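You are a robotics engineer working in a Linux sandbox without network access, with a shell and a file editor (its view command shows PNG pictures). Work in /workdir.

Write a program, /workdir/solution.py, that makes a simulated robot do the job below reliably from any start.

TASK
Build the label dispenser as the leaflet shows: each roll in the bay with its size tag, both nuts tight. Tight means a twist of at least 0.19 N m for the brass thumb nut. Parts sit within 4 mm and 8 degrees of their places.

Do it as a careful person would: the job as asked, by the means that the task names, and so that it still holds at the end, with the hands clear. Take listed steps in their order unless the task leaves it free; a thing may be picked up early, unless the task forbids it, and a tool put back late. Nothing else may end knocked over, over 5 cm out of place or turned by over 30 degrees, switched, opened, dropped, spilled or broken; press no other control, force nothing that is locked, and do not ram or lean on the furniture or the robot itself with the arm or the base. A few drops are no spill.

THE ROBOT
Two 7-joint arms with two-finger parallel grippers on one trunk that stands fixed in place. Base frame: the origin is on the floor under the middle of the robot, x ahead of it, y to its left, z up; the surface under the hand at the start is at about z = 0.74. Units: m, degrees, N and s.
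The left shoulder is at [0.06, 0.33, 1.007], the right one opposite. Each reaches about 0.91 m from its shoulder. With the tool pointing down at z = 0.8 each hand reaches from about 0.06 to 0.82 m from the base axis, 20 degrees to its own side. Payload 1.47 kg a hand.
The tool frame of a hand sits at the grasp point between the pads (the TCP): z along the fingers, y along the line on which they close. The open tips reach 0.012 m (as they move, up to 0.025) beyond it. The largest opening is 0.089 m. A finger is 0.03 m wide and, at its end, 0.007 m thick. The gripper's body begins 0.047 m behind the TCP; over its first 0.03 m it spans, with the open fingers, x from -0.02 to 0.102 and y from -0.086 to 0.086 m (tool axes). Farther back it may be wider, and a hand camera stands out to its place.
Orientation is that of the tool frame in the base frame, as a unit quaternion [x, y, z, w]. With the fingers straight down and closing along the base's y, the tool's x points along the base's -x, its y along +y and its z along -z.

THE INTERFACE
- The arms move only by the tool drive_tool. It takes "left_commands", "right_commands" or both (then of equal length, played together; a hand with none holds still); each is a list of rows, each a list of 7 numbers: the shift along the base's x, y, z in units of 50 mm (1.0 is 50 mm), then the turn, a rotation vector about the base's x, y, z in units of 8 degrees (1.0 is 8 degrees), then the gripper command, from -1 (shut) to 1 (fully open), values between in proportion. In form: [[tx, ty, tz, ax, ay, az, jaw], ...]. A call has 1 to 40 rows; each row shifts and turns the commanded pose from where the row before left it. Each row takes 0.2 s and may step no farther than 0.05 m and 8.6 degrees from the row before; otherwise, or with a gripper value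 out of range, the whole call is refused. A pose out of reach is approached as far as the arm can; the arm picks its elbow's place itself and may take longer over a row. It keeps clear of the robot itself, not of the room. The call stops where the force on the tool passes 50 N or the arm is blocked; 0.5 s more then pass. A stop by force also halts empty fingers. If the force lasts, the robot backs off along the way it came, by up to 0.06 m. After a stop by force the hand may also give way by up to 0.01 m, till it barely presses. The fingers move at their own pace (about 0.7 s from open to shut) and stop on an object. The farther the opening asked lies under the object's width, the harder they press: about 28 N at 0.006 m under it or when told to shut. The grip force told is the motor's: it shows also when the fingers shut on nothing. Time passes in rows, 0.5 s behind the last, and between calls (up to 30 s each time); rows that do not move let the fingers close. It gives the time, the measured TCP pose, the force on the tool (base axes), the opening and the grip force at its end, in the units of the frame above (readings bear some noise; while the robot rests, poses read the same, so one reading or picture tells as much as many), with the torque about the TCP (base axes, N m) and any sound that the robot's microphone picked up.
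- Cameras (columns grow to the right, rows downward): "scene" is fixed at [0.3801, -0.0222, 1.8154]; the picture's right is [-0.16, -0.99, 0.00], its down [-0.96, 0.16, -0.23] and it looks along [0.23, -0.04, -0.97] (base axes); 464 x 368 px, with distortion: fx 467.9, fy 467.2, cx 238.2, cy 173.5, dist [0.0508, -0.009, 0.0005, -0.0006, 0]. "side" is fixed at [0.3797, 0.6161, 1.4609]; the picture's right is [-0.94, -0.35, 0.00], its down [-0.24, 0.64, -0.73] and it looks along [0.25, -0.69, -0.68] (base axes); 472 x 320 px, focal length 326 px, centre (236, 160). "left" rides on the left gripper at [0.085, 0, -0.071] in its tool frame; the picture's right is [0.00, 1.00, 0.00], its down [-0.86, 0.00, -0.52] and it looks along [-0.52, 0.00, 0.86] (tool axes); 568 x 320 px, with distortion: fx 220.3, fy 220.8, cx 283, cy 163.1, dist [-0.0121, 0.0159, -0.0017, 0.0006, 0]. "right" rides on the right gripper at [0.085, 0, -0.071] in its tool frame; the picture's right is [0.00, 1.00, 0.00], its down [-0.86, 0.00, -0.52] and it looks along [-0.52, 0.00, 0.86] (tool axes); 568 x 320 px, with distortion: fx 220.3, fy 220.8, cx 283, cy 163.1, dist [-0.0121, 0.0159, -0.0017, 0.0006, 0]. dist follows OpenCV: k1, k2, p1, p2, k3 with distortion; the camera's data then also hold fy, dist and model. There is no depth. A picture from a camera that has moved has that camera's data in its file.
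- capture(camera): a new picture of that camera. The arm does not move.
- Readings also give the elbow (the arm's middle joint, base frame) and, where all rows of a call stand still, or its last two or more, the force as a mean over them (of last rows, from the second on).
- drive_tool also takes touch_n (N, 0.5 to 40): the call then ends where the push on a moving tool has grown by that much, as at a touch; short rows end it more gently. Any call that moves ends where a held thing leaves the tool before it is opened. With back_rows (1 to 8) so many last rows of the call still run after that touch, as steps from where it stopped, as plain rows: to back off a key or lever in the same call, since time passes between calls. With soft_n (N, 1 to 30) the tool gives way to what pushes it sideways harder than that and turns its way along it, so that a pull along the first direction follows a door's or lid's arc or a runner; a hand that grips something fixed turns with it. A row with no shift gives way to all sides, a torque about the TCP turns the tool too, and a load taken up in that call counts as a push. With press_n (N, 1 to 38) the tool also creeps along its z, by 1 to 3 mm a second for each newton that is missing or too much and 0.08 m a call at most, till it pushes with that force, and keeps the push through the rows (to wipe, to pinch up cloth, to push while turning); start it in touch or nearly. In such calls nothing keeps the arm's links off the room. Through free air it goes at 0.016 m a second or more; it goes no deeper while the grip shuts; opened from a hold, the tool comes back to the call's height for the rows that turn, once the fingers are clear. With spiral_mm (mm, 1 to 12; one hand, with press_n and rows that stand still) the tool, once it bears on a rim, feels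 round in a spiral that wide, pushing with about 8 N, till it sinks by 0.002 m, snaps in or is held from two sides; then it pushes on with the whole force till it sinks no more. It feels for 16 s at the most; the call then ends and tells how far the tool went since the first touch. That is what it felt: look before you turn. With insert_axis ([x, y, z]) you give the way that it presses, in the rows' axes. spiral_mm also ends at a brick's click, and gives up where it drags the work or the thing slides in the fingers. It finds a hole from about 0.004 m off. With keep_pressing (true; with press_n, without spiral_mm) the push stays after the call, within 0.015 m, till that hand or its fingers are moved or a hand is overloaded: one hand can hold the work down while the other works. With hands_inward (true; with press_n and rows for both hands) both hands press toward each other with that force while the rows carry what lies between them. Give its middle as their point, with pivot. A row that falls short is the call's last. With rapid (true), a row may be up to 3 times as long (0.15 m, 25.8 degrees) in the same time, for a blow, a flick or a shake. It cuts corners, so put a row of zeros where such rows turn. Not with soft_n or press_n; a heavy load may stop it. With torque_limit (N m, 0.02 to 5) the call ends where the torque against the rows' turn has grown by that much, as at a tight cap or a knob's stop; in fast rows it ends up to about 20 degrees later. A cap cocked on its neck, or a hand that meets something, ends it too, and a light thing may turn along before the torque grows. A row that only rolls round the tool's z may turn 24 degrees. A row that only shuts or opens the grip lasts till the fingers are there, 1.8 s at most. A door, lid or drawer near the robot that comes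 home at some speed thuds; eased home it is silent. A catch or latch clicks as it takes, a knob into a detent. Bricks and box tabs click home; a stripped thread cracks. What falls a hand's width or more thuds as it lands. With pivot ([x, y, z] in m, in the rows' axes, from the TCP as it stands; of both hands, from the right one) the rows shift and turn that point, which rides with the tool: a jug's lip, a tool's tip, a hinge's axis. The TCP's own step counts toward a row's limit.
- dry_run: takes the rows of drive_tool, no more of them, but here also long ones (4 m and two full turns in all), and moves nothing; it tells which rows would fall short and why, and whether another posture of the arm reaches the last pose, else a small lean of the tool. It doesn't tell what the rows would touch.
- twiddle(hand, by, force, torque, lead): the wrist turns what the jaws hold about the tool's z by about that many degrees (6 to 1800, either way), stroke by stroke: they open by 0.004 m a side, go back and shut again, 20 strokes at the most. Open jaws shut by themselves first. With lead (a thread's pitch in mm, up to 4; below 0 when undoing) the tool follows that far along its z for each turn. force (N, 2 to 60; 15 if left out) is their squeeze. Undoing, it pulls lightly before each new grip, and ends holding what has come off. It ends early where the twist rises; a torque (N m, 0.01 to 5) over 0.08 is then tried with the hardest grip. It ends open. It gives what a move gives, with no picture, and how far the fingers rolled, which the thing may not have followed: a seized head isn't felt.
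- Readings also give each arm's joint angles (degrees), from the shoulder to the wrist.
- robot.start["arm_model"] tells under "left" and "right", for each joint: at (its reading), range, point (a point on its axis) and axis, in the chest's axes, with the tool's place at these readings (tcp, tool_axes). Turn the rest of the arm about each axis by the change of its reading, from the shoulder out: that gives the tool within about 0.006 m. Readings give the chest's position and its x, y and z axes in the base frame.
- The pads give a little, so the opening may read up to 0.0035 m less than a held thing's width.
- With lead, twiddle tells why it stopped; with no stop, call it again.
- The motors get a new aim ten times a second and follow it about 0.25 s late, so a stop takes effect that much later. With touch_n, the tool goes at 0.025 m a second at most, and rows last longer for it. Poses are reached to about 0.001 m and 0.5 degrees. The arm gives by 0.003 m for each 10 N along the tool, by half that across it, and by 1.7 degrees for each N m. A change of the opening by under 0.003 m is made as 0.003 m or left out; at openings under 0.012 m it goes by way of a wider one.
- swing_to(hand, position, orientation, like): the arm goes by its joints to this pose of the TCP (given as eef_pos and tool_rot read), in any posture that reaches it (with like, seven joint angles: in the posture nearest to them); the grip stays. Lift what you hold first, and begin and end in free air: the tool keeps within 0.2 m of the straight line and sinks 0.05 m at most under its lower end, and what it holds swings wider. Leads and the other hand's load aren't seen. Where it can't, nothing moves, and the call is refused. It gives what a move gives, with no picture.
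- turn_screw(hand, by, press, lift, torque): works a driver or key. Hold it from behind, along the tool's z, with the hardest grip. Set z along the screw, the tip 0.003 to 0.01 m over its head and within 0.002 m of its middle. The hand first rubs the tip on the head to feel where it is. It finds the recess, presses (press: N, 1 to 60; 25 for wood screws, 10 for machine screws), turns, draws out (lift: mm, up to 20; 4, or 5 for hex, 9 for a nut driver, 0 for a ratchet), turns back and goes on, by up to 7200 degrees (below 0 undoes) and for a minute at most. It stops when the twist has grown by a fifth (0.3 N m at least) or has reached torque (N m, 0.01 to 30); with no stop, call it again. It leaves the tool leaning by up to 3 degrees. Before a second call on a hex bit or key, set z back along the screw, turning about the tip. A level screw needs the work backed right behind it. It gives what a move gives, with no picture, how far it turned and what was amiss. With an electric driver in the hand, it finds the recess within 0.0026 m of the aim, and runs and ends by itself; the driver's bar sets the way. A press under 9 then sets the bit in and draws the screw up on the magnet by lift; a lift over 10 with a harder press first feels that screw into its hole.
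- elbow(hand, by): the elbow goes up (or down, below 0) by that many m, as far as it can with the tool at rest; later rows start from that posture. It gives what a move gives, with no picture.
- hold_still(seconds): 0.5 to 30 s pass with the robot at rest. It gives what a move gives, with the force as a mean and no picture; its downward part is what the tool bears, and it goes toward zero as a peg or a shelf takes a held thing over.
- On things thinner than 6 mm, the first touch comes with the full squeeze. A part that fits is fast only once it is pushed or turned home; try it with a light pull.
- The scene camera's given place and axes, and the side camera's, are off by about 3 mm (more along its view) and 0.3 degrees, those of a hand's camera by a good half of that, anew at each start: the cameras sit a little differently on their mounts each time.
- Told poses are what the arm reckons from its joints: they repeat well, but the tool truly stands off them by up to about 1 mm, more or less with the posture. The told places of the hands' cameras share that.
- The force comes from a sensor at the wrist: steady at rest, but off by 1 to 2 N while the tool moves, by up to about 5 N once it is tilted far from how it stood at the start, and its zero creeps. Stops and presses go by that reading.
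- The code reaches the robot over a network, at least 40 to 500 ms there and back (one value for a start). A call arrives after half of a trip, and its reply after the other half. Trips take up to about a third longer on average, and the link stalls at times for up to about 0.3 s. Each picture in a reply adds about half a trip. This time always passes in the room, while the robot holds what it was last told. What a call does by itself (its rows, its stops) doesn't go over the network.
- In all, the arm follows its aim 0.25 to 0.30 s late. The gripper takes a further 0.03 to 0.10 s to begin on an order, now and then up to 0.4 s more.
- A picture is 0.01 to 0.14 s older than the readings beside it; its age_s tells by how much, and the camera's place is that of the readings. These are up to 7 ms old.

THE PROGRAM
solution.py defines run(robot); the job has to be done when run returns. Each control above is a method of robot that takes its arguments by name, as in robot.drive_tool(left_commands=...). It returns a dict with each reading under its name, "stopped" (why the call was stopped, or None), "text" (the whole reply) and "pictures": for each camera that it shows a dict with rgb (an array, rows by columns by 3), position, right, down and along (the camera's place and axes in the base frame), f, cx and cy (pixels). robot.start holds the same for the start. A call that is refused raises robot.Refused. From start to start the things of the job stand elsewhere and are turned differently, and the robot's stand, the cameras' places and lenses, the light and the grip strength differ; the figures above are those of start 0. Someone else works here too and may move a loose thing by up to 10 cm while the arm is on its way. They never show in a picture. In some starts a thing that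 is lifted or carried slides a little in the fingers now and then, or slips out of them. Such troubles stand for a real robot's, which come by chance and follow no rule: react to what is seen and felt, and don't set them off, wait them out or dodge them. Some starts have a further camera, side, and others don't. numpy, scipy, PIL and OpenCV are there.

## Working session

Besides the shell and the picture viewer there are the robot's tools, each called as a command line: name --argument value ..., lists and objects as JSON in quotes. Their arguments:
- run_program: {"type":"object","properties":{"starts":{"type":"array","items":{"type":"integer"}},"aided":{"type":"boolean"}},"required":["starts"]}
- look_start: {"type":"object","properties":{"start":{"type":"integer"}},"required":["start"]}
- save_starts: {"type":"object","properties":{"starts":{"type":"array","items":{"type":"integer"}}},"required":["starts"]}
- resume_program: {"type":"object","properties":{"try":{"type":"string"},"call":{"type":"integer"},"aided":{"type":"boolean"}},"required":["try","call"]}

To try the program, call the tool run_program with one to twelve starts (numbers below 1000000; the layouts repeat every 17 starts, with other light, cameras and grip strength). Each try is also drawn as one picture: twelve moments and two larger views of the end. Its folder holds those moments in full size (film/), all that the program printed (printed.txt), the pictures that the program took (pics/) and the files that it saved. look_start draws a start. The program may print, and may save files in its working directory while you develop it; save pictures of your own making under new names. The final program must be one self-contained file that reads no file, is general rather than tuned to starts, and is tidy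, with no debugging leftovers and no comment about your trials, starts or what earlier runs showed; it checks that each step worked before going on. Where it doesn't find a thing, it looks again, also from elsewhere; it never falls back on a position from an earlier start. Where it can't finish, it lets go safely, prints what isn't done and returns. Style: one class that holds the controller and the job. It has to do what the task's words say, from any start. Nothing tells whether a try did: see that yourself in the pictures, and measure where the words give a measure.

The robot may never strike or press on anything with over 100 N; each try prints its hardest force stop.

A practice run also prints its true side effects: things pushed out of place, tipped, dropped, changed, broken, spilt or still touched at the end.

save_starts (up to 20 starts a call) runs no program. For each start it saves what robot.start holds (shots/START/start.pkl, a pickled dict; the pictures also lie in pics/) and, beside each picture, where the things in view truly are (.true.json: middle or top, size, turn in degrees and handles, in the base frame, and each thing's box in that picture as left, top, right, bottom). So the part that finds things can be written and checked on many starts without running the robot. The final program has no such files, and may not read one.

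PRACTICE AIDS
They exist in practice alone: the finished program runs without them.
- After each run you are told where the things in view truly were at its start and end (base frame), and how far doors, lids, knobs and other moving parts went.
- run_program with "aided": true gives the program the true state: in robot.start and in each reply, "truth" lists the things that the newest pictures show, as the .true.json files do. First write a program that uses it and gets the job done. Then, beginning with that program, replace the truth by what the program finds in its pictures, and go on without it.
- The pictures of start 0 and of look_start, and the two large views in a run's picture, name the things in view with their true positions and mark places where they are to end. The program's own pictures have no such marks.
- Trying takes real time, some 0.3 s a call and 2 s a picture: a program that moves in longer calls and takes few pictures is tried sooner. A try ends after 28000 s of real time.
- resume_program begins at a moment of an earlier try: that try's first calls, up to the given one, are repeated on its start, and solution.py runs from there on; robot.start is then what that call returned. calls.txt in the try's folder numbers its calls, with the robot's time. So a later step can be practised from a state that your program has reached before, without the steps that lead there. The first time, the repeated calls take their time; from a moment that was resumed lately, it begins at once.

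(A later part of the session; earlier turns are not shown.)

```bash
cd /workdir && cat src/k_job.py src/x_job.py src/z_dev.py dev.py
```

```text
    # ------------------------------------------------------------ the job

    def persist(self, step, *arguments, tries=8):
        """Does a step, starting it afresh after each setback."""
        for attempt in range(tries):
            try:
                return step(*arguments)
            except Setback as reason:
                print('Setback: %s.' % reason)
                self.recover()
                if attempt == tries - 1:
                    raise

    def sits(self, part, views, place):
        """Whether the pictures show a part in its place. Notes its pose if they show it at all."""
        kind = part.kind
        place = nearest_twin(kind, place, part.pose)
        spread = np.array([MM] * 3 + [min(4 * DEG, 1.5 * MM / kind.model.radius)] * 3)
        fit = refine(kind, [dulled(view) if kind.glossy else view for view in views], place,
                     self.shapes([part]) + self.fixed_shapes(), spread / 2, reaches=((1.5, 1.2, 1), (.8, .7)))
        fit = max(fit, self.fit(part, views, place, spread), key=lambda other: other.edges + .06 * (other is fit))
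        if not convincing(fit):
            return False
        part.pose = fit.pose
        error = gap(nearest_twin(kind, place, fit.pose), fit.pose)
        if kind.model.radius > .1:  # a slender part's turn about itself hardly shows
            error[3:] = np.cross(error[3:], place[:3, :3] @ kind.length)
        return np.linalg.norm(error[:3]) < 3.2 * MM and np.linalg.norm(error[3:]) < min(6 * DEG, 5 * MM / kind.model.radius)

    def place(self, part):
        """Gets a part into its seat, in as many moves as that takes."""
        goal = shifted(self.seat(part), part.kind.drop * part.kind.threaded * Z)
        for _ in range(7):
            views = self.locate(part)
            if np.linalg.norm(gap(part.pose, goal)[:3]) < .01 and self.sits(part, views, goal):
                return
            self.review(part, views)
            move = self.next_move(part)
            if move.part is not part:
                views = self.locate(move.part)
            cameras = self.carry(move, views)
            if not move.aside and self.sits(part, self.steady_views(cameras), goal):
                return
        raise Setback('the %s does not stay in its seat' % part.kind.name)

    def tighten(self, nut):
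        """Runs a nut down its stud and tries its twist."""
        seat, grips = self.seat(nut), nut.kind.grips
        hand = self.nearer_hand(seat[:3, 3])
        centre = np.r_[seat[:2, 3], np.clip(nut.pose[2, 3], seat[2, 3] + 2 * MM, seat[2, 3] + nut.kind.drop)]
        tools = np.array([pose(centre + (fingertip(grips.width) - 1) * MM * Z, self.base.pose[:3, :3] @ downward(yaw))
                          for yaw in range(0, 360, 15)])
        self.clear_sweep(nut, tools)
        self.park(OTHER[hand])
        joints, reached = postures(self.arms[hand], tools[::12])
        start = tools[::12][(np.abs(joints[:, 6]) + 999 * ~reached).argmin()]
        self.travel(hand, start, down=False)
        self.drive(hand, opening=grips.width + 12, wait=2)
        self.glide(hand, shifted(start, (self.tool(hand) - start)[2, 3] * Z), exact=True)
        if self.lower(hand, start) > 2.5 * MM:
            raise Setback('the fingers touch something on the way to the nut')
        for _ in range(5):
            reply = self.note(self.robot.twiddle(hand=hand, by=1080, force=15, torque=TWIST, lead=PITCH))
            if 'twist' in (reply['stopped'] or '') or self.tool(hand)[2, 3] < start[2, 3] - nut.kind.drop - MM:
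                break
        self.glide(hand, shifted(self.tool(hand), (start - self.tool(hand))[:3, 3] * [1, 1, 0]), step=.002)
        self.drive(hand, opening=0)
        rows = [[0, 0, 0, 0, 0, -1 / 8, -1]] * 25
        tight = self.gripping(hand, nut) and self.note(self.robot.drive_tool(
            **{hand + '_commands': rows}, torque_limit=TWIST))['stopped'] and abs(self.state[hand + '_torque'][2]) > .8 * TWIST
        self.drive(hand, opening=grips.width + 12, wait=2)
        self.rise(hand, .04)
        nut.pose = seat
        if not self.sits(nut, self.close_views(nut), seat):
            self.locate(nut)
            raise Setback('the nut is not down on the strips')
        if not tight:
            raise Setback('the nut is not tight yet')

    def clear_sweep(self, nut, tools):
        """Takes rolls away that the hand would meet as it turns through some poses."""
        model = hand_model(nut.kind.grips.width + 14)
        for other in self.neighbours(nut, tools[0, :3, 3], .11):
            ground = np.zeros(MAP_SIZE, np.float32)
            stamp(ground, other.kind.model, other.pose)
            if headroom(widened(ground, 5), tools, np.vstack([model.fingers, model.body])).min() < .012:
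                views = self.locate(other)
                move = self.make_room(other, tools[0, :3, 3])
                if move:
                    self.carry(move, views)
                    self.locate(other)

    def work(self):
        try:
            self.persist(self.survey, tries=3)
            for part in self.parts:
                self.persist(self.place, part)
                if part.kind.threaded:
                    self.persist(self.tighten, part, tries=4)
                part.done = True
        except Setback:
            pass
        for hand in HANDS:
            try:
                self.persist(self.park, hand, tries=2)
            except Setback:
                print('The %s hand could not be taken aside.' % hand)
        left = [part.kind.name for part in self.parts if not part.done]
        print('Not done: %s.' % ', '.join(left) if left else 'The dispenser is built.')


def run(robot):
    Assembler(robot).work()


# ---- dev only
import pickle as _pk, time as _tm, traceback as _tb, copy as _cp
_shots=[]; _log=open('log.txt','w'); _calls=[0]; _A=[None]; _snaps=[]
np.set_printoptions(suppress=True,precision=1,linewidth=200)
def LOG(*a): print('c%-4d p%-3d t%4.0f cpu%4.0f'%(_calls[0],len(_shots),_A[0].state['time_s'] if _A[0] else 0,_tm.process_time()),*a,file=_log,flush=True)
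def _g(A,B):
    e=gap(A,B); return '%s mm %s deg'%(e[:3]*1000,e[3:]/DEG)
def _f(f): return 'e%.2f c%.2f s%.1f'%(f.edges,f.colour,f.seen)
class _Robot:
    def __init__(s,r): s.r=r; s.start=r.start; s.Refused=r.Refused
    def __getattr__(s,n):
        def f(**k):
            _calls[0]+=1
            try: x=getattr(s.r,n)(**k)
            except s.r.Refused as e: LOG('   REFUSED',n,e); raise
            if x.get('stopped') or n=='twiddle':
                h=k.get('hand') or ('left' if 'left_commands' in k else 'right')
                LOG('     stop',n,h,str(x['stopped'])[:70],'z%.1f'%(x[h+'_eef_pos'][2]*1000-740),'F',np.array(x[h+'_wrist_force']),'T',x[h+'_torque'],'w%.1f'%(x[h+'_opening']*1000))
            return x
        return f
_mv=make_view
def make_view(picture,cast=(0,0)):
    v=_mv(picture,cast); v.picture=picture; return v
def _wrap(name,after=None,before=None):
    old=getattr(Assembler,name)
    def f(self,*a,**k):
        b=before(self,*a,**k) if before else None
        r=old(self,*a,**k)
        if after: after(self,r,b,*a,**k)
        return r
    setattr(Assembler,name,f)
def _snap(self):
    return dict(base=self.base.pose,table=self.table,mount=dict(self.mount),drift=dict(self.drift),cast=dict(self.cast),lens=self.lens,jaw=dict(self.jaw),parts=[(p.pose,p.hold,p.done) for p in self.parts],held={h:p and [q is p for q in self.parts].index(True) for h,p in self.held.items()},call=_calls[0])
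def _look(self,v,b,camera):
    v.index=len(_shots); pic=dict(v.picture); del v.picture; pic['rgb']=cv2.imencode('.png',np.asarray(pic['rgb'],np.uint8))[1]
    _shots.append(dict(pic,cam=camera,cast=self.cast[camera],snap=_snap(self),tools={h:self.tool(h) for h in HANDS},joints={h:self.joints(h) for h in HANDS},openings={h:self.opening(h) for h in HANDS}))
_wrap('look',_look)
_wrap('calibrate',lambda s,r,b,*a: LOG('base',s.base.pose[:3,3]*1000,'%.2f'%(gap(np.eye(4),s.base.pose)[5]/DEG),[(s.drift[h]*1000,_g(np.eye(4),s.mount[h])) for h in HANDS]))
_wrap('search',lambda s,r,b,p,v,*a,**k: (not r or len(a)) and LOG('  search',p.kind.name,r,r and p.pose[:3,3]*1000))
_wrap('survey',lambda s,r,b: LOG('survey done',len(s.lying())))
def _place(s,p):
    LOG('=====',[q is p for q in s.parts].index(True),p.kind.name); _snaps.append(dict(_snap(s),wood=s.wood.copy(),bare=s.bare.copy()))
_wrap('place',None,_place)
_wrap('fit_closely',lambda s,r,b,p,v: LOG('  locate',p.kind.name,_f(r),r.pose[:3,3]*1000,'axis',r.pose[:3,2]*10,'moved %.1f'%(outline_gap(p.kind,r.pose,p.pose)*1000)))
_wrap('next_move',lambda s,m,b,p: LOG('  plan',m.part.kind.name,m.hand,'%.1f'%m.cost,'tilt %d/%d'%tuple(angle((T@m.grip)[:3,2],-Z) for T in(m.start,m.goal)),m.openings[0],m.openings[1],'ASIDE %s'%(m.goal[:3,3]*1000) if m.aside else ''))
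_last={}
_j=judge
def judge(*a):
    _last['fit']=_j(*a); return _last['fit']
_wrap('pick',lambda s,r,b,m,v: LOG('  picked w%.1f'%s.opening(m.hand),'hover',_f(_last['fit']),_g(b,m.start)),lambda s,m,v: m.start)
_wrap('watch',lambda s,r,b,h: len(r)<2 and LOG('  NO WATCHER'))
_wrap('measure_hold',lambda s,r,b,h,c: LOG('  hold %.1f'%(r*1000),_g(b,s.held[h].pose)),lambda s,h,c: s.held[h].pose)
_wrap('lower',lambda s,r,b,h,*a: r>.001 and LOG('   lower short %.1f'%(r*1000),'F',np.array(s.state[h+'_wrist_force'])))
_wrap('sits',lambda s,r,b,p,v,T: LOG('  sits',r,_f(_last['fit']),_g(nearest_twin(p.kind,T,p.pose),p.pose)))
_wrap('recover',None,lambda s: LOG('  SETBACK',_tb.format_exc().strip().split('\n')[-1],'|',_f(_last['fit']) if _last else ''))
def run(robot):
    a=_A[0]=Assembler(_Robot(robot)); t0=_tm.time()
    try:
        try: _dev(a)
        except Exception: LOG(_tb.format_exc()); print('CRASH')
    finally:
        LOG('end wall %.0f'%(_tm.time()-t0))
        _pk.dump({k:v for k,v in robot.start.items()},open('start.pkl','wb')); _pk.dump(_shots,open('shots.pkl','wb')); _pk.dump(_snaps+[dict(_snap(a),wood=a.wood,bare=a.bare)],open('snaps.pkl','wb'))
def _dev(a): a.work()
import pickle,glob,sys
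open('/tmp/all.py','w').write(''.join(open(_f).read() for _f in sorted(glob.glob('/workdir/src/[a-y]_*.py')))); exec(compile(open('/tmp/all.py').read(),'/tmp/all.py','exec'))
np.set_printoptions(suppress=True,precision=2,linewidth=200)
def load(run):
    V=[]
    for d in pickle.load(open(run+'/shots.pkl','rb')):
        v=make_view(d,d.get('cast',(0,0))); v.rgb=d['rgb']; v.d=d; v.name=d.get('name',''); v.hand=d['cam'] if d['cam'] in('left','right') else None; V.append(v)
    return V
def draw(v,items,s=3,crop=None,others=(),flip=True,gain=1.,col=None):
    im=np.clip(v.rgb*gain,0,255).astype(np.uint8)[:,:,::-1]
    im=cv2.resize(np.ascontiguousarray(im),None,fx=s,fy=s,interpolation=cv2.INTER_CUBIC); allp=[]
    for k,(m,T) in enumerate(items):
        p,t=visible_edges(v,m,T,others)
        if not len(p): continue
        uv=project(v,apply(inverse(v.pose)@T,p)); allp.append(uv)
        for u in (uv+.5)*s-.5: cv2.circle(im,(int(u[0]*16),int(u[1]*16)),14,col or [(0,255,0),(255,0,255),(0,255,255),(255,255,0)][k%4],-1,cv2.LINE_AA,4)
    if crop is not None:
        if isinstance(crop,tuple) and len(crop)==3:
            c=project(v,apply(inverse(v.pose),crop[0])); w,h=crop[1:]
            x0=int(np.clip(c[0]-w/2,0,v.size[0]-w)); y0=int(np.clip(c[1]-h/2,0,v.size[1]-h)); crop=(x0,y0,x0+w,y0+h)
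        im=im[int(crop[1]*s):int(crop[3]*s),int(crop[0]*s):int(crop[2]*s)]
    return np.ascontiguousarray(im[::-1,::-1]) if flip and v.hand else im
def tile(ims,c,out='v/a.png'):
    H=max(i.shape[0] for i in ims);W=max(i.shape[1] for i in ims)
    ims=[cv2.copyMakeBorder(i,0,H-i.shape[0],0,W-i.shape[1],0) for i in ims]
    while len(ims)%c: ims.append(ims[0]*0)
    cv2.imwrite(out,np.vstack([np.hstack(ims[i:i+c]) for i in range(0,len(ims),c)]))
def rect(v,o,a,b,ra,rb,s=6,gain=1.,g=10):
    """plane rectification: o origin (m), axes a (right), b (up), ranges in mm, s px/mm, with grid ticks"""
    A,B=np.meshgrid(np.arange(ra[0],ra[1],1/s),np.arange(rb[1],rb[0],-1/s))
    P=np.array(o)+(A[...,None]*a+B[...,None]*b)*MM
    uv=project(v,apply(inverse(v.pose),P)).astype(np.float32)
    im=np.clip(cv2.remap(v.rgb,uv,None,cv2.INTER_CUBIC)*gain,0,255).astype(np.uint8)[:,:,::-1].copy()
    for i in range(-(-ra[0]//g)*g,ra[1],g):
        cv2.putText(im,str(i),(int((i-ra[0])*s),10),0,.35,(0,255,0))
        for j in range(-(-rb[0]//g)*g,rb[1],g):
            cv2.drawMarker(im,(int((i-ra[0])*s),int((rb[1]-j)*s)),(0,255,0),0,5)
    for j in range(-(-rb[0]//g)*g,rb[1],g): cv2.putText(im,str(j),(0,int((rb[1]-j)*s)),0,.35,(0,255,0))
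    return im
import time
class Replay:
    """feeds saved shots to an Assembler"""
    def __init__(s,run,start=None):
        s.shots=pickle.load(open(run+'/shots.pkl','rb'))
        try: s.start=pickle.load(open(run+'/start.pkl','rb'))
        except FileNotFoundError: s.start=pickle.load(open('shots/%s/start.pkl'%run.split('start')[-1],'rb'))
        s.a=Assembler(s)
    def capture(s,camera): return {'pictures':{camera:s.d}}
    def view(s,i):
        s.d=d=s.shots[i]; a=s.a
        for h in HANDS:
            a.state[h+'_eef_pos']=d['tools'][h][:3,3]; a.state[h+'_tool_rot']=Rotation.from_matrix(d['tools'][h][:3,:3]).as_quat()
            a.state[h+'_joint angles']=d['joints'][h]; a.state[h+'_opening']=d['openings'][h]*MM
        a.cast[d['cam']]=d['cast']
        v=a.look(d['cam']); v.rgb=d['rgb']; v.hand=d['cam'] if d['cam']!='scene' else None; v.d=d; v.index=i
        return v
LAY={0:(.65,-.1),1:(.6,-.15),2:(.65,-.05),3:(.5,-.05),4:(.6,0),5:(.5,0),6:(.55,0),7:(.6,0),8:(.55,-.1),9:(.65,-.1),10:(.5,0),11:(.6,0),12:(.65,0),13:(.5,0),14:(.55,0),15:(.5,-.1),16:(.6,0)}
def true_base(s): return pose([*LAY[s%17],.74])
import json
NAME={'notched cheek':'cheek','roll divider':'divider','bed roller':'roller','peel bar':'silver strip','brake bar':'red strip','brass thumb nut':'nut'}
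for _a,_b in(('small','S'),('medium','M'),('large','L'),('extra large','XL')): NAME[_a+' size roll']=_b+' roll'; NAME[_a+' size tag']=_b+' tag'
def truth(s):
    out=[]
    for f in glob.glob('shots/%d/pics/*.true.json'%(s%17))+glob.glob('shots/%d/pics/*.true.json'%(s%17+17)):
        d=json.load(open(f)); d=d if isinstance(d,list) else d.get('things',d)
        for t in d:
            if t['name'] in NAME and not any(o['name']==t['name'] and np.linalg.norm(np.subtract(o['centre'],t['centre']))<.005 for o in out): out.append(t)
    return out
def survey_views(run):
    R=Replay(run); st=pickle.load(open(run+'/state.pkl','rb')); a=R.a
    a.mount.update(st['mount']); a.base.pose=st['base']; a.table=st['base'][2,3]
    return a,[R.view(i) for i in range(len(R.shots))]
def tpose(t):
    n=NAME[t['name']]; y=t['yaw']
    R=turn(Z,y+90) if n in('cheek','divider') else turn(Z,y+90)@turn(X,90) if 'roll ' in n+' ' else turn(Z,y+90)@turn(X,90) if n=='roller' else turn(Z,y)
    return n,pose(t['centre'],R)
class Run:
    """a full try: state and view at each picture"""
    def __init__(s,run):
        if not run.startswith('runs'): run=glob.glob('runs/%s*'%run)[0]
        s.shots=pickle.load(open(run+'/shots.pkl','rb')); s.start=pickle.load(open(run+'/start.pkl','rb')); s.snaps=pickle.load(open(run+'/snaps.pkl','rb'))
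        s.n=int(run.split('start')[-1]); s.a=Assembler(s); s.final=s.snaps[-1]
    def capture(s,camera): return {'pictures':{camera:s.pic}}
    def at(s,i):
        d=s.shots[i]; a=s.a; n=d['snap']
        for h in HANDS:
            a.state[h+'_eef_pos']=d['tools'][h][:3,3]; a.state[h+'_tool_rot']=Rotation.from_matrix(d['tools'][h][:3,:3]).as_quat()
            a.state[h+'_joint angles']=d['joints'][h]; a.state[h+'_opening']=d['openings'][h]*MM
        m=n if i>6 else s.final
        a.base.pose=m['base']; a.table=m['table']; a.mount=dict(m['mount']); a.drift.update(m.get('drift',{})); a.cast=dict(s.final['cast']); a.jaw=dict(n['jaw'])
        for h in HANDS: a.misreadings[h]=[-a.drift[h]]
        for p,x in zip(a.parts,n['parts']): p.pose,p.hold,p.done=x
        a.held={h:None if k is None else a.parts[k] for h,k in n['held'].items()}
        return a
    def view(s,i):
        a=s.at(i); d=s.shots[i]; s.pic=dict(d,rgb=cv2.imdecode(d['rgb'],1))
        v=a.look(d['cam']); v.rgb=s.pic['rgb']; v.hand=d['cam'] if d['cam']!='scene' else None; v.d=d; v.index=i; v.tool=v.told@inverse(a.lens[v.hand]) if v.hand else None
        return v
def G(A,B):
    e=gap(A,B); return '%s mm %s deg'%(e[:3]*1000,e[3:]/DEG)
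def F(f): return 'e%.2f c%.2f s%.1f'%(f.edges,f.colour,f.seen)
```

```bash
cd /workdir && cat src/c_vision.py src/e_search.py src/f_ground.py
```

```text
# ---------------------------------------------------------------- pictures

def camera_pose(picture):
    axes = np.array([picture['right'], picture['down'], picture['along']], float).T
    return pose(picture['position'], Rotation.from_matrix(axes).as_matrix())


def chroma(rgb):
    """Brightness and the two log colour ratios of each pixel."""
    smooth = cv2.GaussianBlur(np.asarray(rgb, np.float32), (0, 0), .7)
    logs = np.log(smooth + 8)
    return smooth.mean(2), logs[..., :2] - logs[..., 1:]


def colour_cast(picture):
    """The camera's colour cast: the one that makes both the trays' and the table's hues commonest."""
    bright, ratios = chroma(picture['rgb'])
    counts = np.histogram2d(*ratios[(bright > 50) & (bright < 235)].T, [np.arange(-.305, .8, .01)] * 2)[0]
    counts = cv2.GaussianBlur(counts, (0, 0), 2.5)
    casts = np.array(list(product(range(-12, 13), repeat=2)))
    score = -(casts ** 2).sum(1) / 60
    for hue in (WOOD_HUE, TABLE_HUE):
        score += np.log(counts[tuple((casts + np.round(np.multiply(hue, 100)).astype(int) + 30).T)] + 1)
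    return casts[score.argmax()] / 100


def colour_maps(rgb, cast):
    """For each of COLOURS, how well each pixel matches it, from 0 to 255."""
    def step(value):
        return 1 / (1 + np.exp(-np.clip(value, -20, 20)))

    bright, ratios = chroma(rgb)
    ratios = ratios - np.float32(cast)
    a, b = ratios[..., 0], ratios[..., 1]
    strength, maps = np.hypot(a, b), {}
    for name, (first, last, least, most) in PAINTS.items():
        after, before = (b * np.cos(k * DEG) - a * np.sin(k * DEG) for k in (first, last))
        within = np.minimum(np.minimum(after, -before), most - strength)
        maps[name] = step(np.minimum(within, strength - least) / .015)
        if name == 'blue':  # it fades in the shade, where it comes near the colour of the base
            maps[name] = np.maximum(step(np.minimum(within, strength - least * np.clip(.45 + bright / 150, 0, 1)) / .015),
                                    .5 * step(np.minimum(within + .03, strength - .4 * least) / .015))
    grey = np.hypot(a - .03, b - .03)
    logs = np.log(np.asarray(rgb, np.float32).mean(2) + 20)
    spread = np.sqrt(np.maximum(cv2.blur(logs * logs, (7, 7)) - cv2.blur(logs, (7, 7)) ** 2, 0))
    maps['black'] = step((45 - bright) / 5) * step((.36 - grey) / .03) * step((a + b + .24) / .03)
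    maps['silver'] = (step((bright - 48) / 6) * step((.2 - grey) / .03) * step((a + .04) / .015) *
                      step((cv2.GaussianBlur(a - b, (0, 0), 1) + .045 + .1 * np.maximum(b - .08, 0)) / .008))
    maps['print'] = cv2.blur(step((spread - .11) / .025) * step((.22 - grey) / .04) * step((bright - 30) / 6), (3, 3))
    maps['tint'] = cv2.dilate(step((grey - .2) / .03) * (1 - maps['wood']), np.ones((3, 3)))
    maps['slate'] = step((.01 - a - b) / .02) * step((a + b + .65) / .05) * step((.2 - np.abs(a - b)) / .03)
    for name in ('red', 'brass', 'yellow', 'green', 'blue'):  # blur eats into small patches
        maps[name] = cv2.dilate(maps[name], cv2.getStructuringElement(cv2.MORPH_CROSS, (3, 3)))
    return np.array([maps[name] * 255 for name in COLOURS], np.uint8)


def make_view(picture, cast=(0, 0)):
    """A picture with its lens, its told pose, its colour classes and its colour gradients."""
    rgb = np.asarray(picture['rgb'], np.float32)
    tone = cv2.transform(cv2.GaussianBlur(rgb, (0, 0), .6),
                         np.array([[.33, .34, .33], [1., -1., 0], [.5, .5, -1.]], np.float32))
    level = cv2.GaussianBlur(tone[..., 0] + 25, (0, 0), 4)[..., None]
    return Record(told=camera_pose(picture), pose=camera_pose(picture), blockers=[],
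                  focal=np.array([picture['f'], picture.get('fy', picture['f'])]),
                  centre=np.array([picture['cx'], picture['cy']]),
                  dist=np.asarray(picture.get('dist', np.zeros(5)), float),
                  size=np.array(rgb.shape[1::-1]), colours=colour_maps(rgb, cast),
                  slope=[cv2.Sobel(tone, cv2.CV_32F, *d, scale=1 / 8) / level for d in ((1, 0), (0, 1))])


def dulled(view):
    """A view in which colour counts for more than brightness, for things with highlights."""
    return Record(**{**vars(view), 'slope': [cv2.transform(image, np.diag([.3, 1.5, 1.5])) for image in view.slope]})


def project(view, points):
    """Pixels of points given in the camera's frame; far outside the picture if they are not in front."""
    z = points[..., 2]
    x, y = points[..., 0] / np.maximum(z, 1e-3), points[..., 1] / np.maximum(z, 1e-3)
    k1, k2, p1, p2, k3 = view.dist
    r2 = np.minimum(x * x + y * y, 4.)
    gain = 1 + r2 * (k1 + r2 * (k2 + r2 * k3))
    pixels = np.stack([x * gain + 2 * p1 * x * y + p2 * (r2 + 2 * x * x),
                       y * gain + p1 * (r2 + 2 * y * y) + 2 * p2 * x * y], -1) * view.focal + view.centre
    return np.where((z > .01)[..., None], np.clip(pixels, -9999, 9999), -9999)


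def sight_lines(view, pixels):
    """Directions (base frame) in which pixels look."""
    lens = np.array([[view.focal[0], 0, view.centre[0]], [0, view.focal[1], view.centre[1]], [0, 0, 1]])
    flat = cv2.undistortPoints(pixels.reshape(-1, 1, 2).astype(np.float64), lens, view.dist)[:, 0]
    return unit(np.c_[flat, np.ones(len(flat))]) @ view.pose[:3, :3].T


def in_picture(view, pixels, border=3):
    return ((pixels >= border) & (pixels <= view.size - 1 - border)).all(-1)


def sample(image, pixels):
    """Bilinear values of an image at an array of pixels."""
    flat = pixels.reshape(-1, 2).astype(np.float32)
    rows = max(1, -(-len(flat) // 4096))
    grid = np.resize(flat, (rows * min(4096, max(1, len(flat))), 2)).reshape(rows, -1, 2)
    values = cv2.remap(image, grid, None, cv2.INTER_LINEAR, borderMode=cv2.BORDER_REPLICATE)
    return values.reshape(grid.shape[0] * grid.shape[1], -1)[:len(flat)].reshape(pixels.shape[:-1] + image.shape[2:])


def in_sight(view, points, others):
    """Which points (base frame) the picture shows, given (model, pose, margin) of what may hide them."""
    seen = in_picture(view, project(view, apply(inverse(view.pose), points)))
    for model, T, grow in list(others) + view.blockers:
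        back = inverse(T)
        seen[seen] = ~blocked(model, apply(back, view.pose[:3, 3]), apply(back, points[seen]), grow)
    return seen


def visible_edges(view, model, T, others=(), every=1):
    """The model's edge points and tangents (its own frame) that a view shows."""
    eye = apply(inverse(T), view.pose[:3, 3])
    points, tangents = (a[::every] for a in contour(model, eye))
    keep = np.linalg.norm(np.cross(unit(points - eye), tangents), axis=1) > .25
    heights = points @ T[2, :3]
    if np.ptp(heights) > 28 * MM and not model.rounds:  # the foot of an upright plate may be in a holder
        keep &= heights > heights.min() + 7 * MM
    keep[keep] = in_sight(view, apply(T, points[keep]), [(model, T, -.15 * MM), *others])
    return points[keep], tangents[keep]


def edge_lines(view, T, points, tangents):
    """Pixels and picture normals of edge points; T (one or many) takes them into the camera's frame."""
    R, p = np.swapaxes(T[..., :3, :3], -1, -2), T[..., None, :3, 3]
    pixels = project(view, points @ R + p)
    along = unit(project(view, (points + .5 * MM * tangents) @ R + p) - pixels)
    return pixels, along[..., ::-1] * [-1, 1]


def contrast(view, pixels, normals):
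    """Colour gradient along the normals."""
    return sample(view.slope[0], pixels) * normals[..., :1] + sample(view.slope[1], pixels) * normals[..., 1:]


def match_edges(view, pixels, normals, reach):
    """Offset of the likeliest picture edge along each normal, and a weight for it."""
    steps = np.arange(-np.ceil(2 * reach + 1), np.ceil(2 * reach + 1) + .1, .5)
    line = pixels[:, None] + steps[:, None] * normals[:, None]
    side = 1.2 * normals[:, None, ::-1] * [1, -1]
    profile = np.linalg.norm(sum(contrast(view, line + k * side, normals[:, None]) for k in (-1, 0, 1)) / 3, axis=2)
    left, mid, right = profile[:, :-2], profile[:, 1:-1], profile[:, 2:]
    offsets = steps[1:-1] + .25 * (left - right) / np.minimum(left - 2 * mid + right, -1e-9)
    strength = mid ** 2 / (mid ** 2 + .05 ** 2) * ((mid > left) & (mid >= right) & (mid > .012))
    best = (strength * np.exp(-.5 * (steps[1:-1] / reach) ** 2)).argmax(1)
    rows = np.arange(len(pixels))
    weight = strength[rows, best] * in_picture(view, pixels)
    return np.where(weight > 0, offsets[rows, best], 0), weight


def align(terms, transforms, spread, reaches=(2.5, 2, 1.5, 1.2, 1, .8, .7, .7)):
    """Robust Gauss-Newton fit of model edges to picture edges.

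    terms: (view, points, tangents); transforms(x) gives each term's camera-from-model pose;
    spread: prior standard deviations of x about zero. Returns x, its covariance, and for
    each term the share of points that found their edge."""
    spread = np.asarray(spread, float)
    x = np.zeros(len(spread))
    for reach in reaches:
        now = transforms(x)
        moved = [transforms(x + d) for d in np.diag(spread * 1e-3)]
        H, g, support = np.eye(len(x)), -x / spread, []
        for k, (view, points, tangents) in enumerate(terms):
            if not len(points):
                support.append(0.)
                continue
            pixels, normals = edge_lines(view, now[k], points, tangents)
            offset, weight = match_edges(view, pixels, normals, reach)
            support.append(np.mean((weight > .15) & (np.abs(offset) < 1)))
            J = np.zeros((len(points), len(x)))
            for j, other in enumerate(moved):
                if not np.array_equal(other[k], now[k]):
                    J[:, j] = ((project(view, apply(other[k], points)) - pixels) * normals).sum(1) * 1e3
            weight = weight / (1 + (offset / reach) ** 2) ** 2
            H += J.T @ (J * weight[:, None])
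            g += J.T @ (offset * weight)
        x = x + np.linalg.solve(H, g) * spread
    return x, np.linalg.inv(H) * np.outer(spread, spread), support


# ---------------------------------------------------------------- finding parts

def open_pixels(view, known):
    """A map, at a third of the picture's size, of where no known thing covers the view."""
    grid = np.stack(np.meshgrid(*(np.arange(1, n + 2, 3) for n in view.size)), -1)
    eye = view.pose[:3, 3]
    far = eye + 2 * sight_lines(view, grid)
    free = np.ones(len(far), bool)
    for model, T, grow in list(known) + view.blockers:
        back = inverse(T)
        free &= ~blocked(model, apply(back, eye), apply(back, far), grow)
    return free.reshape(grid.shape[:2])


def colours_at(view, free, points, colours):
    """How well points (camera frame) match colours, and whether nothing known hides them."""
    pixels = project(view, points)
    u, v = np.moveaxis(np.clip(pixels + .5, 0, view.size - 1).astype(np.int32), -1, 0)
    return view.colours[colours, v, u] / np.float32(255), free[v // 3, u // 3] & in_picture(view, pixels, 0)


def colour_score(kind, views, masks, poses, count=96):
    """For many poses at once, how far the pictures have the part's colours within its outline and not round it."""
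    aspects, (score, agreed, asked) = kind.aspects, np.zeros((3, len(poses)))
    gain, toll = np.resize(np.float32([1.5, 1.5, -3.6]), count), np.resize(np.float32([.22, .22, 0]), count)
    for view, free in zip(views, masks):
        C = (inverse(view.pose) @ poses).astype(np.float32)
        reach = kind.model.radius * view.focal[0] / np.maximum(C[:, 2, 3], .05)
        near = in_picture(view, project(view, C[:, :3, 3]), -reach[:, None])
        R, centres = C[near, :3, :3], C[near, None, :3, 3]
        side = (-(centres @ R)[:, 0] @ DIRECTIONS.T).argmax(1)
        colours = aspects.colours[side, :count]
        match, shown = colours_at(view, free, aspects.points[side, :count] @ np.swapaxes(R, 1, 2) + centres, colours)
        size = np.minimum(aspects.areas[side] * view.focal[0] ** 2 / (centres[:, 0] ** 2).sum(1) / 300, 1)
        score[near] += size * ((match * gain - toll) * shown).mean(1)
        own = shown & (colours == kind.colour) & (gain > 0)
        agreed[near] += size * (match * own).mean(1)
        asked[near] += size * own.mean(1)
    return np.minimum(score, score * agreed / (asked + .1))


def scattered(poses, spread, count, rng, frame=np.eye(3)):
    """Random poses round each of the given ones; spread is in m and rad along the frame's axes."""
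    noise = (rng.normal(size=(len(poses), count, 6)) * spread).reshape(-1, 2, 3) @ frame.T
    noise[::count] = 0
    result = np.repeat(poses, count, 0)
    result[:, :3, 3] += noise[:, 0]
    result[:, :3, :3] = Rotation.from_rotvec(noise[:, 1]).as_matrix() @ result[:, :3, :3]
    return result


def resting_poses(kind, views, masks, levels, area, rng, count=60000):
    """Random ways for a part to lie on given levels in an area (middle, half sizes), where the pictures have its colour."""
    eyes, rays = np.zeros((2, 0, 3))
    for view, free in zip(views, masks):
        v, u = np.nonzero(view.colours[kind.colour] > 150)
        pixels = rng.permutation(np.c_[u, v][free[v // 3, u // 3]])[:6000]
        if len(pixels):
            rays = np.vstack([rays, sight_lines(view, pixels)])
            eyes = np.vstack([eyes, np.tile(view.pose[:3, 3], (len(pixels), 1))])

    def reaching(heights):
        return eyes + rays * ((heights - eyes[:, 2]) / np.minimum(rays[:, 2], -1e-3))[:, None]

    inside = np.flatnonzero((np.abs(reaching(max(levels))[:, :2] - area[0][:2]) < np.add(area[1], .03)).all(1))
    if not len(inside):
        return np.zeros((0, 4, 4))
    pick = rng.choice(inside, count)
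    eyes, rays = eyes[pick], rays[pick]
    rests = np.array(kind.rests + kind.rests[:1])
    which = rng.integers(len(rests), size=count)
    poses = np.tile(np.eye(4), (count, 1, 1))
    yaws = rng.uniform(0, 4, (count, 1))
    yaws[::3] = np.round(yaws[::3])  # things on trays tend to lie square
    poses[:, :3, :3] = Rotation.from_rotvec(yaws * np.pi / 2 * Z).as_matrix() @ rests[which]
    poses[:, 2, 3] = rng.choice(levels, count) - (kind.model.corners @ rests[:, 2].T).min(0)[which]
    own = kind.probes.points[kind.probes.colours == kind.colour]
    offsets = (poses[:, :3, :3] @ rng.choice(own, count)[..., None])[..., 0]
    spots = reaching(poses[:, 2, 3] + offsets[:, 2])
    poses[:, :2, 3] = (spots - offsets)[:, :2]
    agreed, asked = np.zeros((2, count))
    for view, free in zip(views, masks):
        match, shown = colours_at(view, free, apply(inverse(view.pose), spots), kind.colour)
        agreed, asked = agreed + match * shown, asked + shown
    _, cell, crowd = np.unique(np.round(spots[:, :2] / .025) @ [1, 1000], return_inverse=True, return_counts=True)
    chance = (agreed / (asked + 1)) ** 2 / (crowd[cell] + 30) * (np.abs(poses[:, :2, 3] - area[0][:2]) < area[1]).all(1)
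    best = np.argsort(-chance / rng.random(count))[:count // 6]
    return poses[best[chance[best] > 0]]


def outline_gap(kind, A, B):
    """How far (m) the part's ends are apart in two poses, its symmetries aside."""
    error = gap(A, nearest_twin(kind, B, A))
    return np.linalg.norm(error[:3]) + np.linalg.norm(error[3:]) * kind.model.radius


def nearest_twin(kind, T, other):
    """Of the poses that look the same as T, the one that is turned most like the other."""
    twins = T @ kind.symmetries
    twin = twins[np.einsum('nij,ij->n', twins[:, :3, :3], other[:3, :3]).argmax()]
    if kind.round:
        R = twin[:3, :3].T @ other[:3, :3]
        twin = twin @ pose(rotation=turn(Z, np.arctan2(R[1, 0] - R[0, 1], R[0, 0] + R[1, 1]) / DEG))
    return twin


def settled(kind, T):
    """T with a round part's y axis level, and without a tilt that is too small to be real."""
    if kind.round:
        axis = T[:3, 2]
        y = unit(np.cross(Z if abs(axis[2]) < .95 else X, axis))
        T = pose(T[:3, 3], np.c_[np.cross(y, axis), y, axis])
    up = T[:3, :3] @ (np.eye(3)[np.abs(T[2, :3]).argmax()] * np.sign(T[2, :3]))
    tilt = np.cross(up, Z)
    return nudged(T, np.r_[0, 0, 0, tilt]) if np.linalg.norm(tilt) * kind.model.radius < 2.5 * MM else T


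def best_poses(kind, views, masks, poses, spread, rng, count, frame=np.eye(3)):
    """Distinct poses among the given ones that fit the colours best, each improved by random steps."""
    def distinct(poses, scores, count, apart):
        kept = []
        ends = np.abs(poses[:, :3, :3]) @ kind.model.corners.max(0)
        marks = np.c_[poses[:, :3, 3], ends, poses[:, :3, 2] * kind.model.radius * (len(kind.symmetries) == 24)]
        while len(kept) < count and len(scores) and scores.max() > -np.inf:
            kept.append(scores.argmax())
            scores[np.linalg.norm(marks - marks[kept[-1]], axis=1) < apart] = -np.inf
        return poses[kept]

    size = kind.model.radius
    poses = distinct(poses, colour_score(kind, views, masks, poses, 36), 4 * count, .25 * min(size, .06))
    if not len(poses):
        return poses
    for scale, probes in ((1.5, 48), (1, 48), (.7, 48), (.5, 96), (.35, 96), (.25, 96), (.15, 96)):
        trials = scattered(poses, np.multiply(spread, scale), 40, rng, frame)
        scores = colour_score(kind, views, masks, trials, probes).reshape(len(poses), -1)
        poses = trials.reshape(len(poses), -1, 4, 4)[np.arange(len(poses)), scores.argmax(1)]
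        if scale < .6:
            poses = distinct(poses, scores.max(1), count, .15 * min(size, .04))
    return poses


def judge(kind, views, T, known):
    """How well a pose agrees with the pictures: shares of edges and of colours found, and points in view.

    Pictures from near count for more."""
    sums, count, probes = np.zeros((3, 2)), 0, kind.probes
    for view in views:
        C = inverse(view.pose) @ T
        points, tangents = visible_edges(view, kind.model, T, known)
        if len(points) > 8:
            offset, weight = match_edges(view, *edge_lines(view, C, points, tangents), 1.)
            edges = np.minimum(weight / .3, 1) * np.exp(-.5 * (offset / .9) ** 2)
            seen = (unit(inverse(C)[:3, 3] - probes.points) * probes.normals).sum(1) > .2
            seen[seen] = in_sight(view, apply(T, probes.points[seen]), known)
            u, v = (project(view, apply(C, probes.points[seen])) + .5).astype(int).T
            colours = view.colours[probes.colours[seen], v, u] / 255
            nearness = min((view.focal[0] / max(C[2, 3], .1) / 1000) ** 2, 2)
            sums += nearness * np.array([(a.sum(), len(a)) for a in (edges, colours, colours[probes.colours[seen] == kind.colour])])
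            count += len(points)
    edges, *colours = (sums[:, 0] + [0, 2, 2]) / (sums[:, 1] + [1, 4, 4])
    return Record(pose=T, edges=edges, colour=min(colours), seen=count / len(kind.model.points), quality=edges * min(colours))


def convincing(fit):
    return fit.edges > .5 and fit.colour > .4 and fit.seen > .4


def edge_terms(kind, views, T, known, count=10000):
    """For each view that shows the part, up to so many of its visible edge points and their tangents."""
    terms = [(view, *visible_edges(view, kind.model, T, known)) for view in views]
    return [(view, p[::len(p) // count + 1], t[::len(p) // count + 1]) for view, p, t in terms if len(p) > 8]


def edge_score(terms, poses):
    """For many poses at once, how much of the part's edges falls on edges in the pictures."""
    score = np.zeros(len(poses))
    for view, points, tangents in terms:
        if len(points):
            pixels, normals = edge_lines(view, inverse(view.pose) @ poses, points, tangents)
            strength = (contrast(view, pixels, normals) ** 2).sum(-1) * in_picture(view, pixels)
            score += (strength / (strength + .05 ** 2)).sum(1)
    return score


def shaken(kind, views, T, known, spread, rng, frame=np.eye(3)):
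    """The pose near T with the best edge score."""
    terms = edge_terms(kind, views, T, known, 120)
    poses = T[None]
    for scale, count, keep in ((1, 400, 8), (.4, 40, 4), (.15, 40, 1)):
        poses = scattered(poses, np.multiply(spread, scale), count, rng, frame)
        poses = poses[np.argsort(-edge_score(terms, poses), kind='stable')[:keep]]
    return poses[0]


def slid(kind, views, T, known, reach):
    """A long part slid along itself, by reach at most, to where its ends and holes show."""
    terms = []
    for view, points, tangents in edge_terms(kind, views, T, known):
        across = np.abs(tangents @ kind.length) < .6
        terms.append((view, points[across], tangents[across]))
    shifts = np.linspace(-reach, reach, 2 * int(reach / MM) + 1)
    poses = np.array([T @ pose(shift * kind.length) for shift in shifts])
    return poses[((edge_score(terms, poses) + 1) * (1 - .2 * np.abs(shifts) / reach)).argmax()]


def refine(kind, views, T, known, spread, frame=np.eye(3), reaches=((3, 2.5, 2, 1.5), (1.2, 1, .8, .7))):
    """Fits a pose to the pictures' edges and judges it."""
    for stage in reaches:
        terms = edge_terms(kind, views, T, known, 400)
        backs = [inverse(view.pose) for view, _, _ in terms]

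        def moved(x, start=T):
            return nudged(start, np.r_[frame @ x[:3], frame @ x[3:]])

        T = moved(align(terms, lambda x: backs @ moved(x) if terms else [], spread, stage)[0])
    return judge(kind, views, T, known)


def anchor(view, base, known):
    """Takes the arm's small error of place out of a view, by where the base shows in it."""
    points, tangents = visible_edges(view, base.kind.model, base.pose, known, 2)
    if len(points) > 60:
        x = align([(view, points, tangents)], lambda x: [inverse(nudged(view.pose, x)) @ base.pose],
                  [.6 * MM] * 3 + [.08 * DEG] * 3, (2, 1.5, 1.2, 1, .8))[0]
        view.pose = nudged(view.pose, x)


# ---------------------------------------------------------------- height maps (1 mm cells, base frame)

MAP_CORNER, MAP_SIZE = np.array([0, -850]), np.array([1100, 1700])


def cells(points):
    """Row and column of the map under points."""
    index = np.clip((points[..., :2] * 1000 - MAP_CORNER).astype(np.int32), 0, MAP_SIZE - 1)
    return index[..., 0], index[..., 1]


def stamp(ground, model, T):
    """Raises a height map to the top of a model."""
    for piece in model.pieces:
        i, j = cells(apply(T, piece.ends.reshape(-1, 3)))
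        x, y = (np.arange(k.min(), k.max() + 1) + corner + .5 for k, corner in zip((i, j), MAP_CORNER))
        normals = piece.planes[:, :3] @ T[:3, :3].T
        room = piece.planes[:, 3] + normals @ T[:3, 3] - (x[:, None, None] * normals[:, 0] + y[:, None] * normals[:, 1]) * MM
        up = normals[:, 2] > -1e-6
        levels = room / np.where(up, np.maximum(normals[:, 2], 1e-6), normals[:, 2])
        top, bottom = levels[..., up].min(2), levels[..., ~up].max(2)
        window = ground[i.min():i.max() + 1, j.min():j.max() + 1]
        window[:] = np.where(top >= bottom, np.maximum(window, top), window)


def widened(ground, margin):
    """A height map with everything on it grown sideways by a margin (mm)."""
    shape = cv2.MORPH_ELLIPSE if margin < 8 else cv2.MORPH_RECT
    return cv2.dilate(ground, cv2.getStructuringElement(shape, (2 * margin + 1,) * 2))


def headroom(ground, poses, points):
    """For each pose, the least height of its points above a height map."""
    result = np.zeros(len(poses))
    for first in range(0, len(poses), 200):
        some = poses[first:first + 200].astype(np.float32)
        placed = points.astype(np.float32) @ np.swapaxes(some[:, :3, :3], 1, 2) + some[:, None, :3, 3]
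        result[first:first + 200] = (placed[..., 2] - ground[cells(placed)]).min(1)
    return result


HAND_BALLS = np.array([[0, 28, -5, 30], [0, -28, -5, 30], [0, 45, -55, 45], [0, -45, -55, 45], [85, 0, -72, 34],
                       [0, 0, -110, 62], [0, 0, -180, 55], [0, 0, -250, 65]]) * MM


def arm_balls(arm, joints, load=()):
    """Spheres (x, y, z, radius) that cover an arm, its hand and the points (tool frame) of its load."""
    tools, points, _ = forward(arm, joints)
    balls = np.vstack([HAND_BALLS] + [np.r_[p, 20 * MM] for p in load])
    centres = [balls[:, :3] @ np.swapaxes(tools[:, :3, :3], 1, 2) + tools[:, None, :3, 3]]
    for a, b in ((0, 3), (3, 5)):
        centres.append(points[:, a, None] + np.linspace(0, 1, 5)[:, None] * (points[:, b] - points[:, a])[:, None])
    radii = np.r_[balls[:, 3], np.full(10, .085)]
    return np.concatenate([np.concatenate(centres, 1), np.tile(radii[:, None], (len(joints), 1, 1))], 2)


def ball_gap(some, others):
    """For each row of spheres, its least distance from one set of spheres."""
    distance = np.linalg.norm(some[:, :, None, :3] - others[:, :3], axis=3)
    return (distance - some[:, :, None, 3] - others[:, 3]).min((1, 2))
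```

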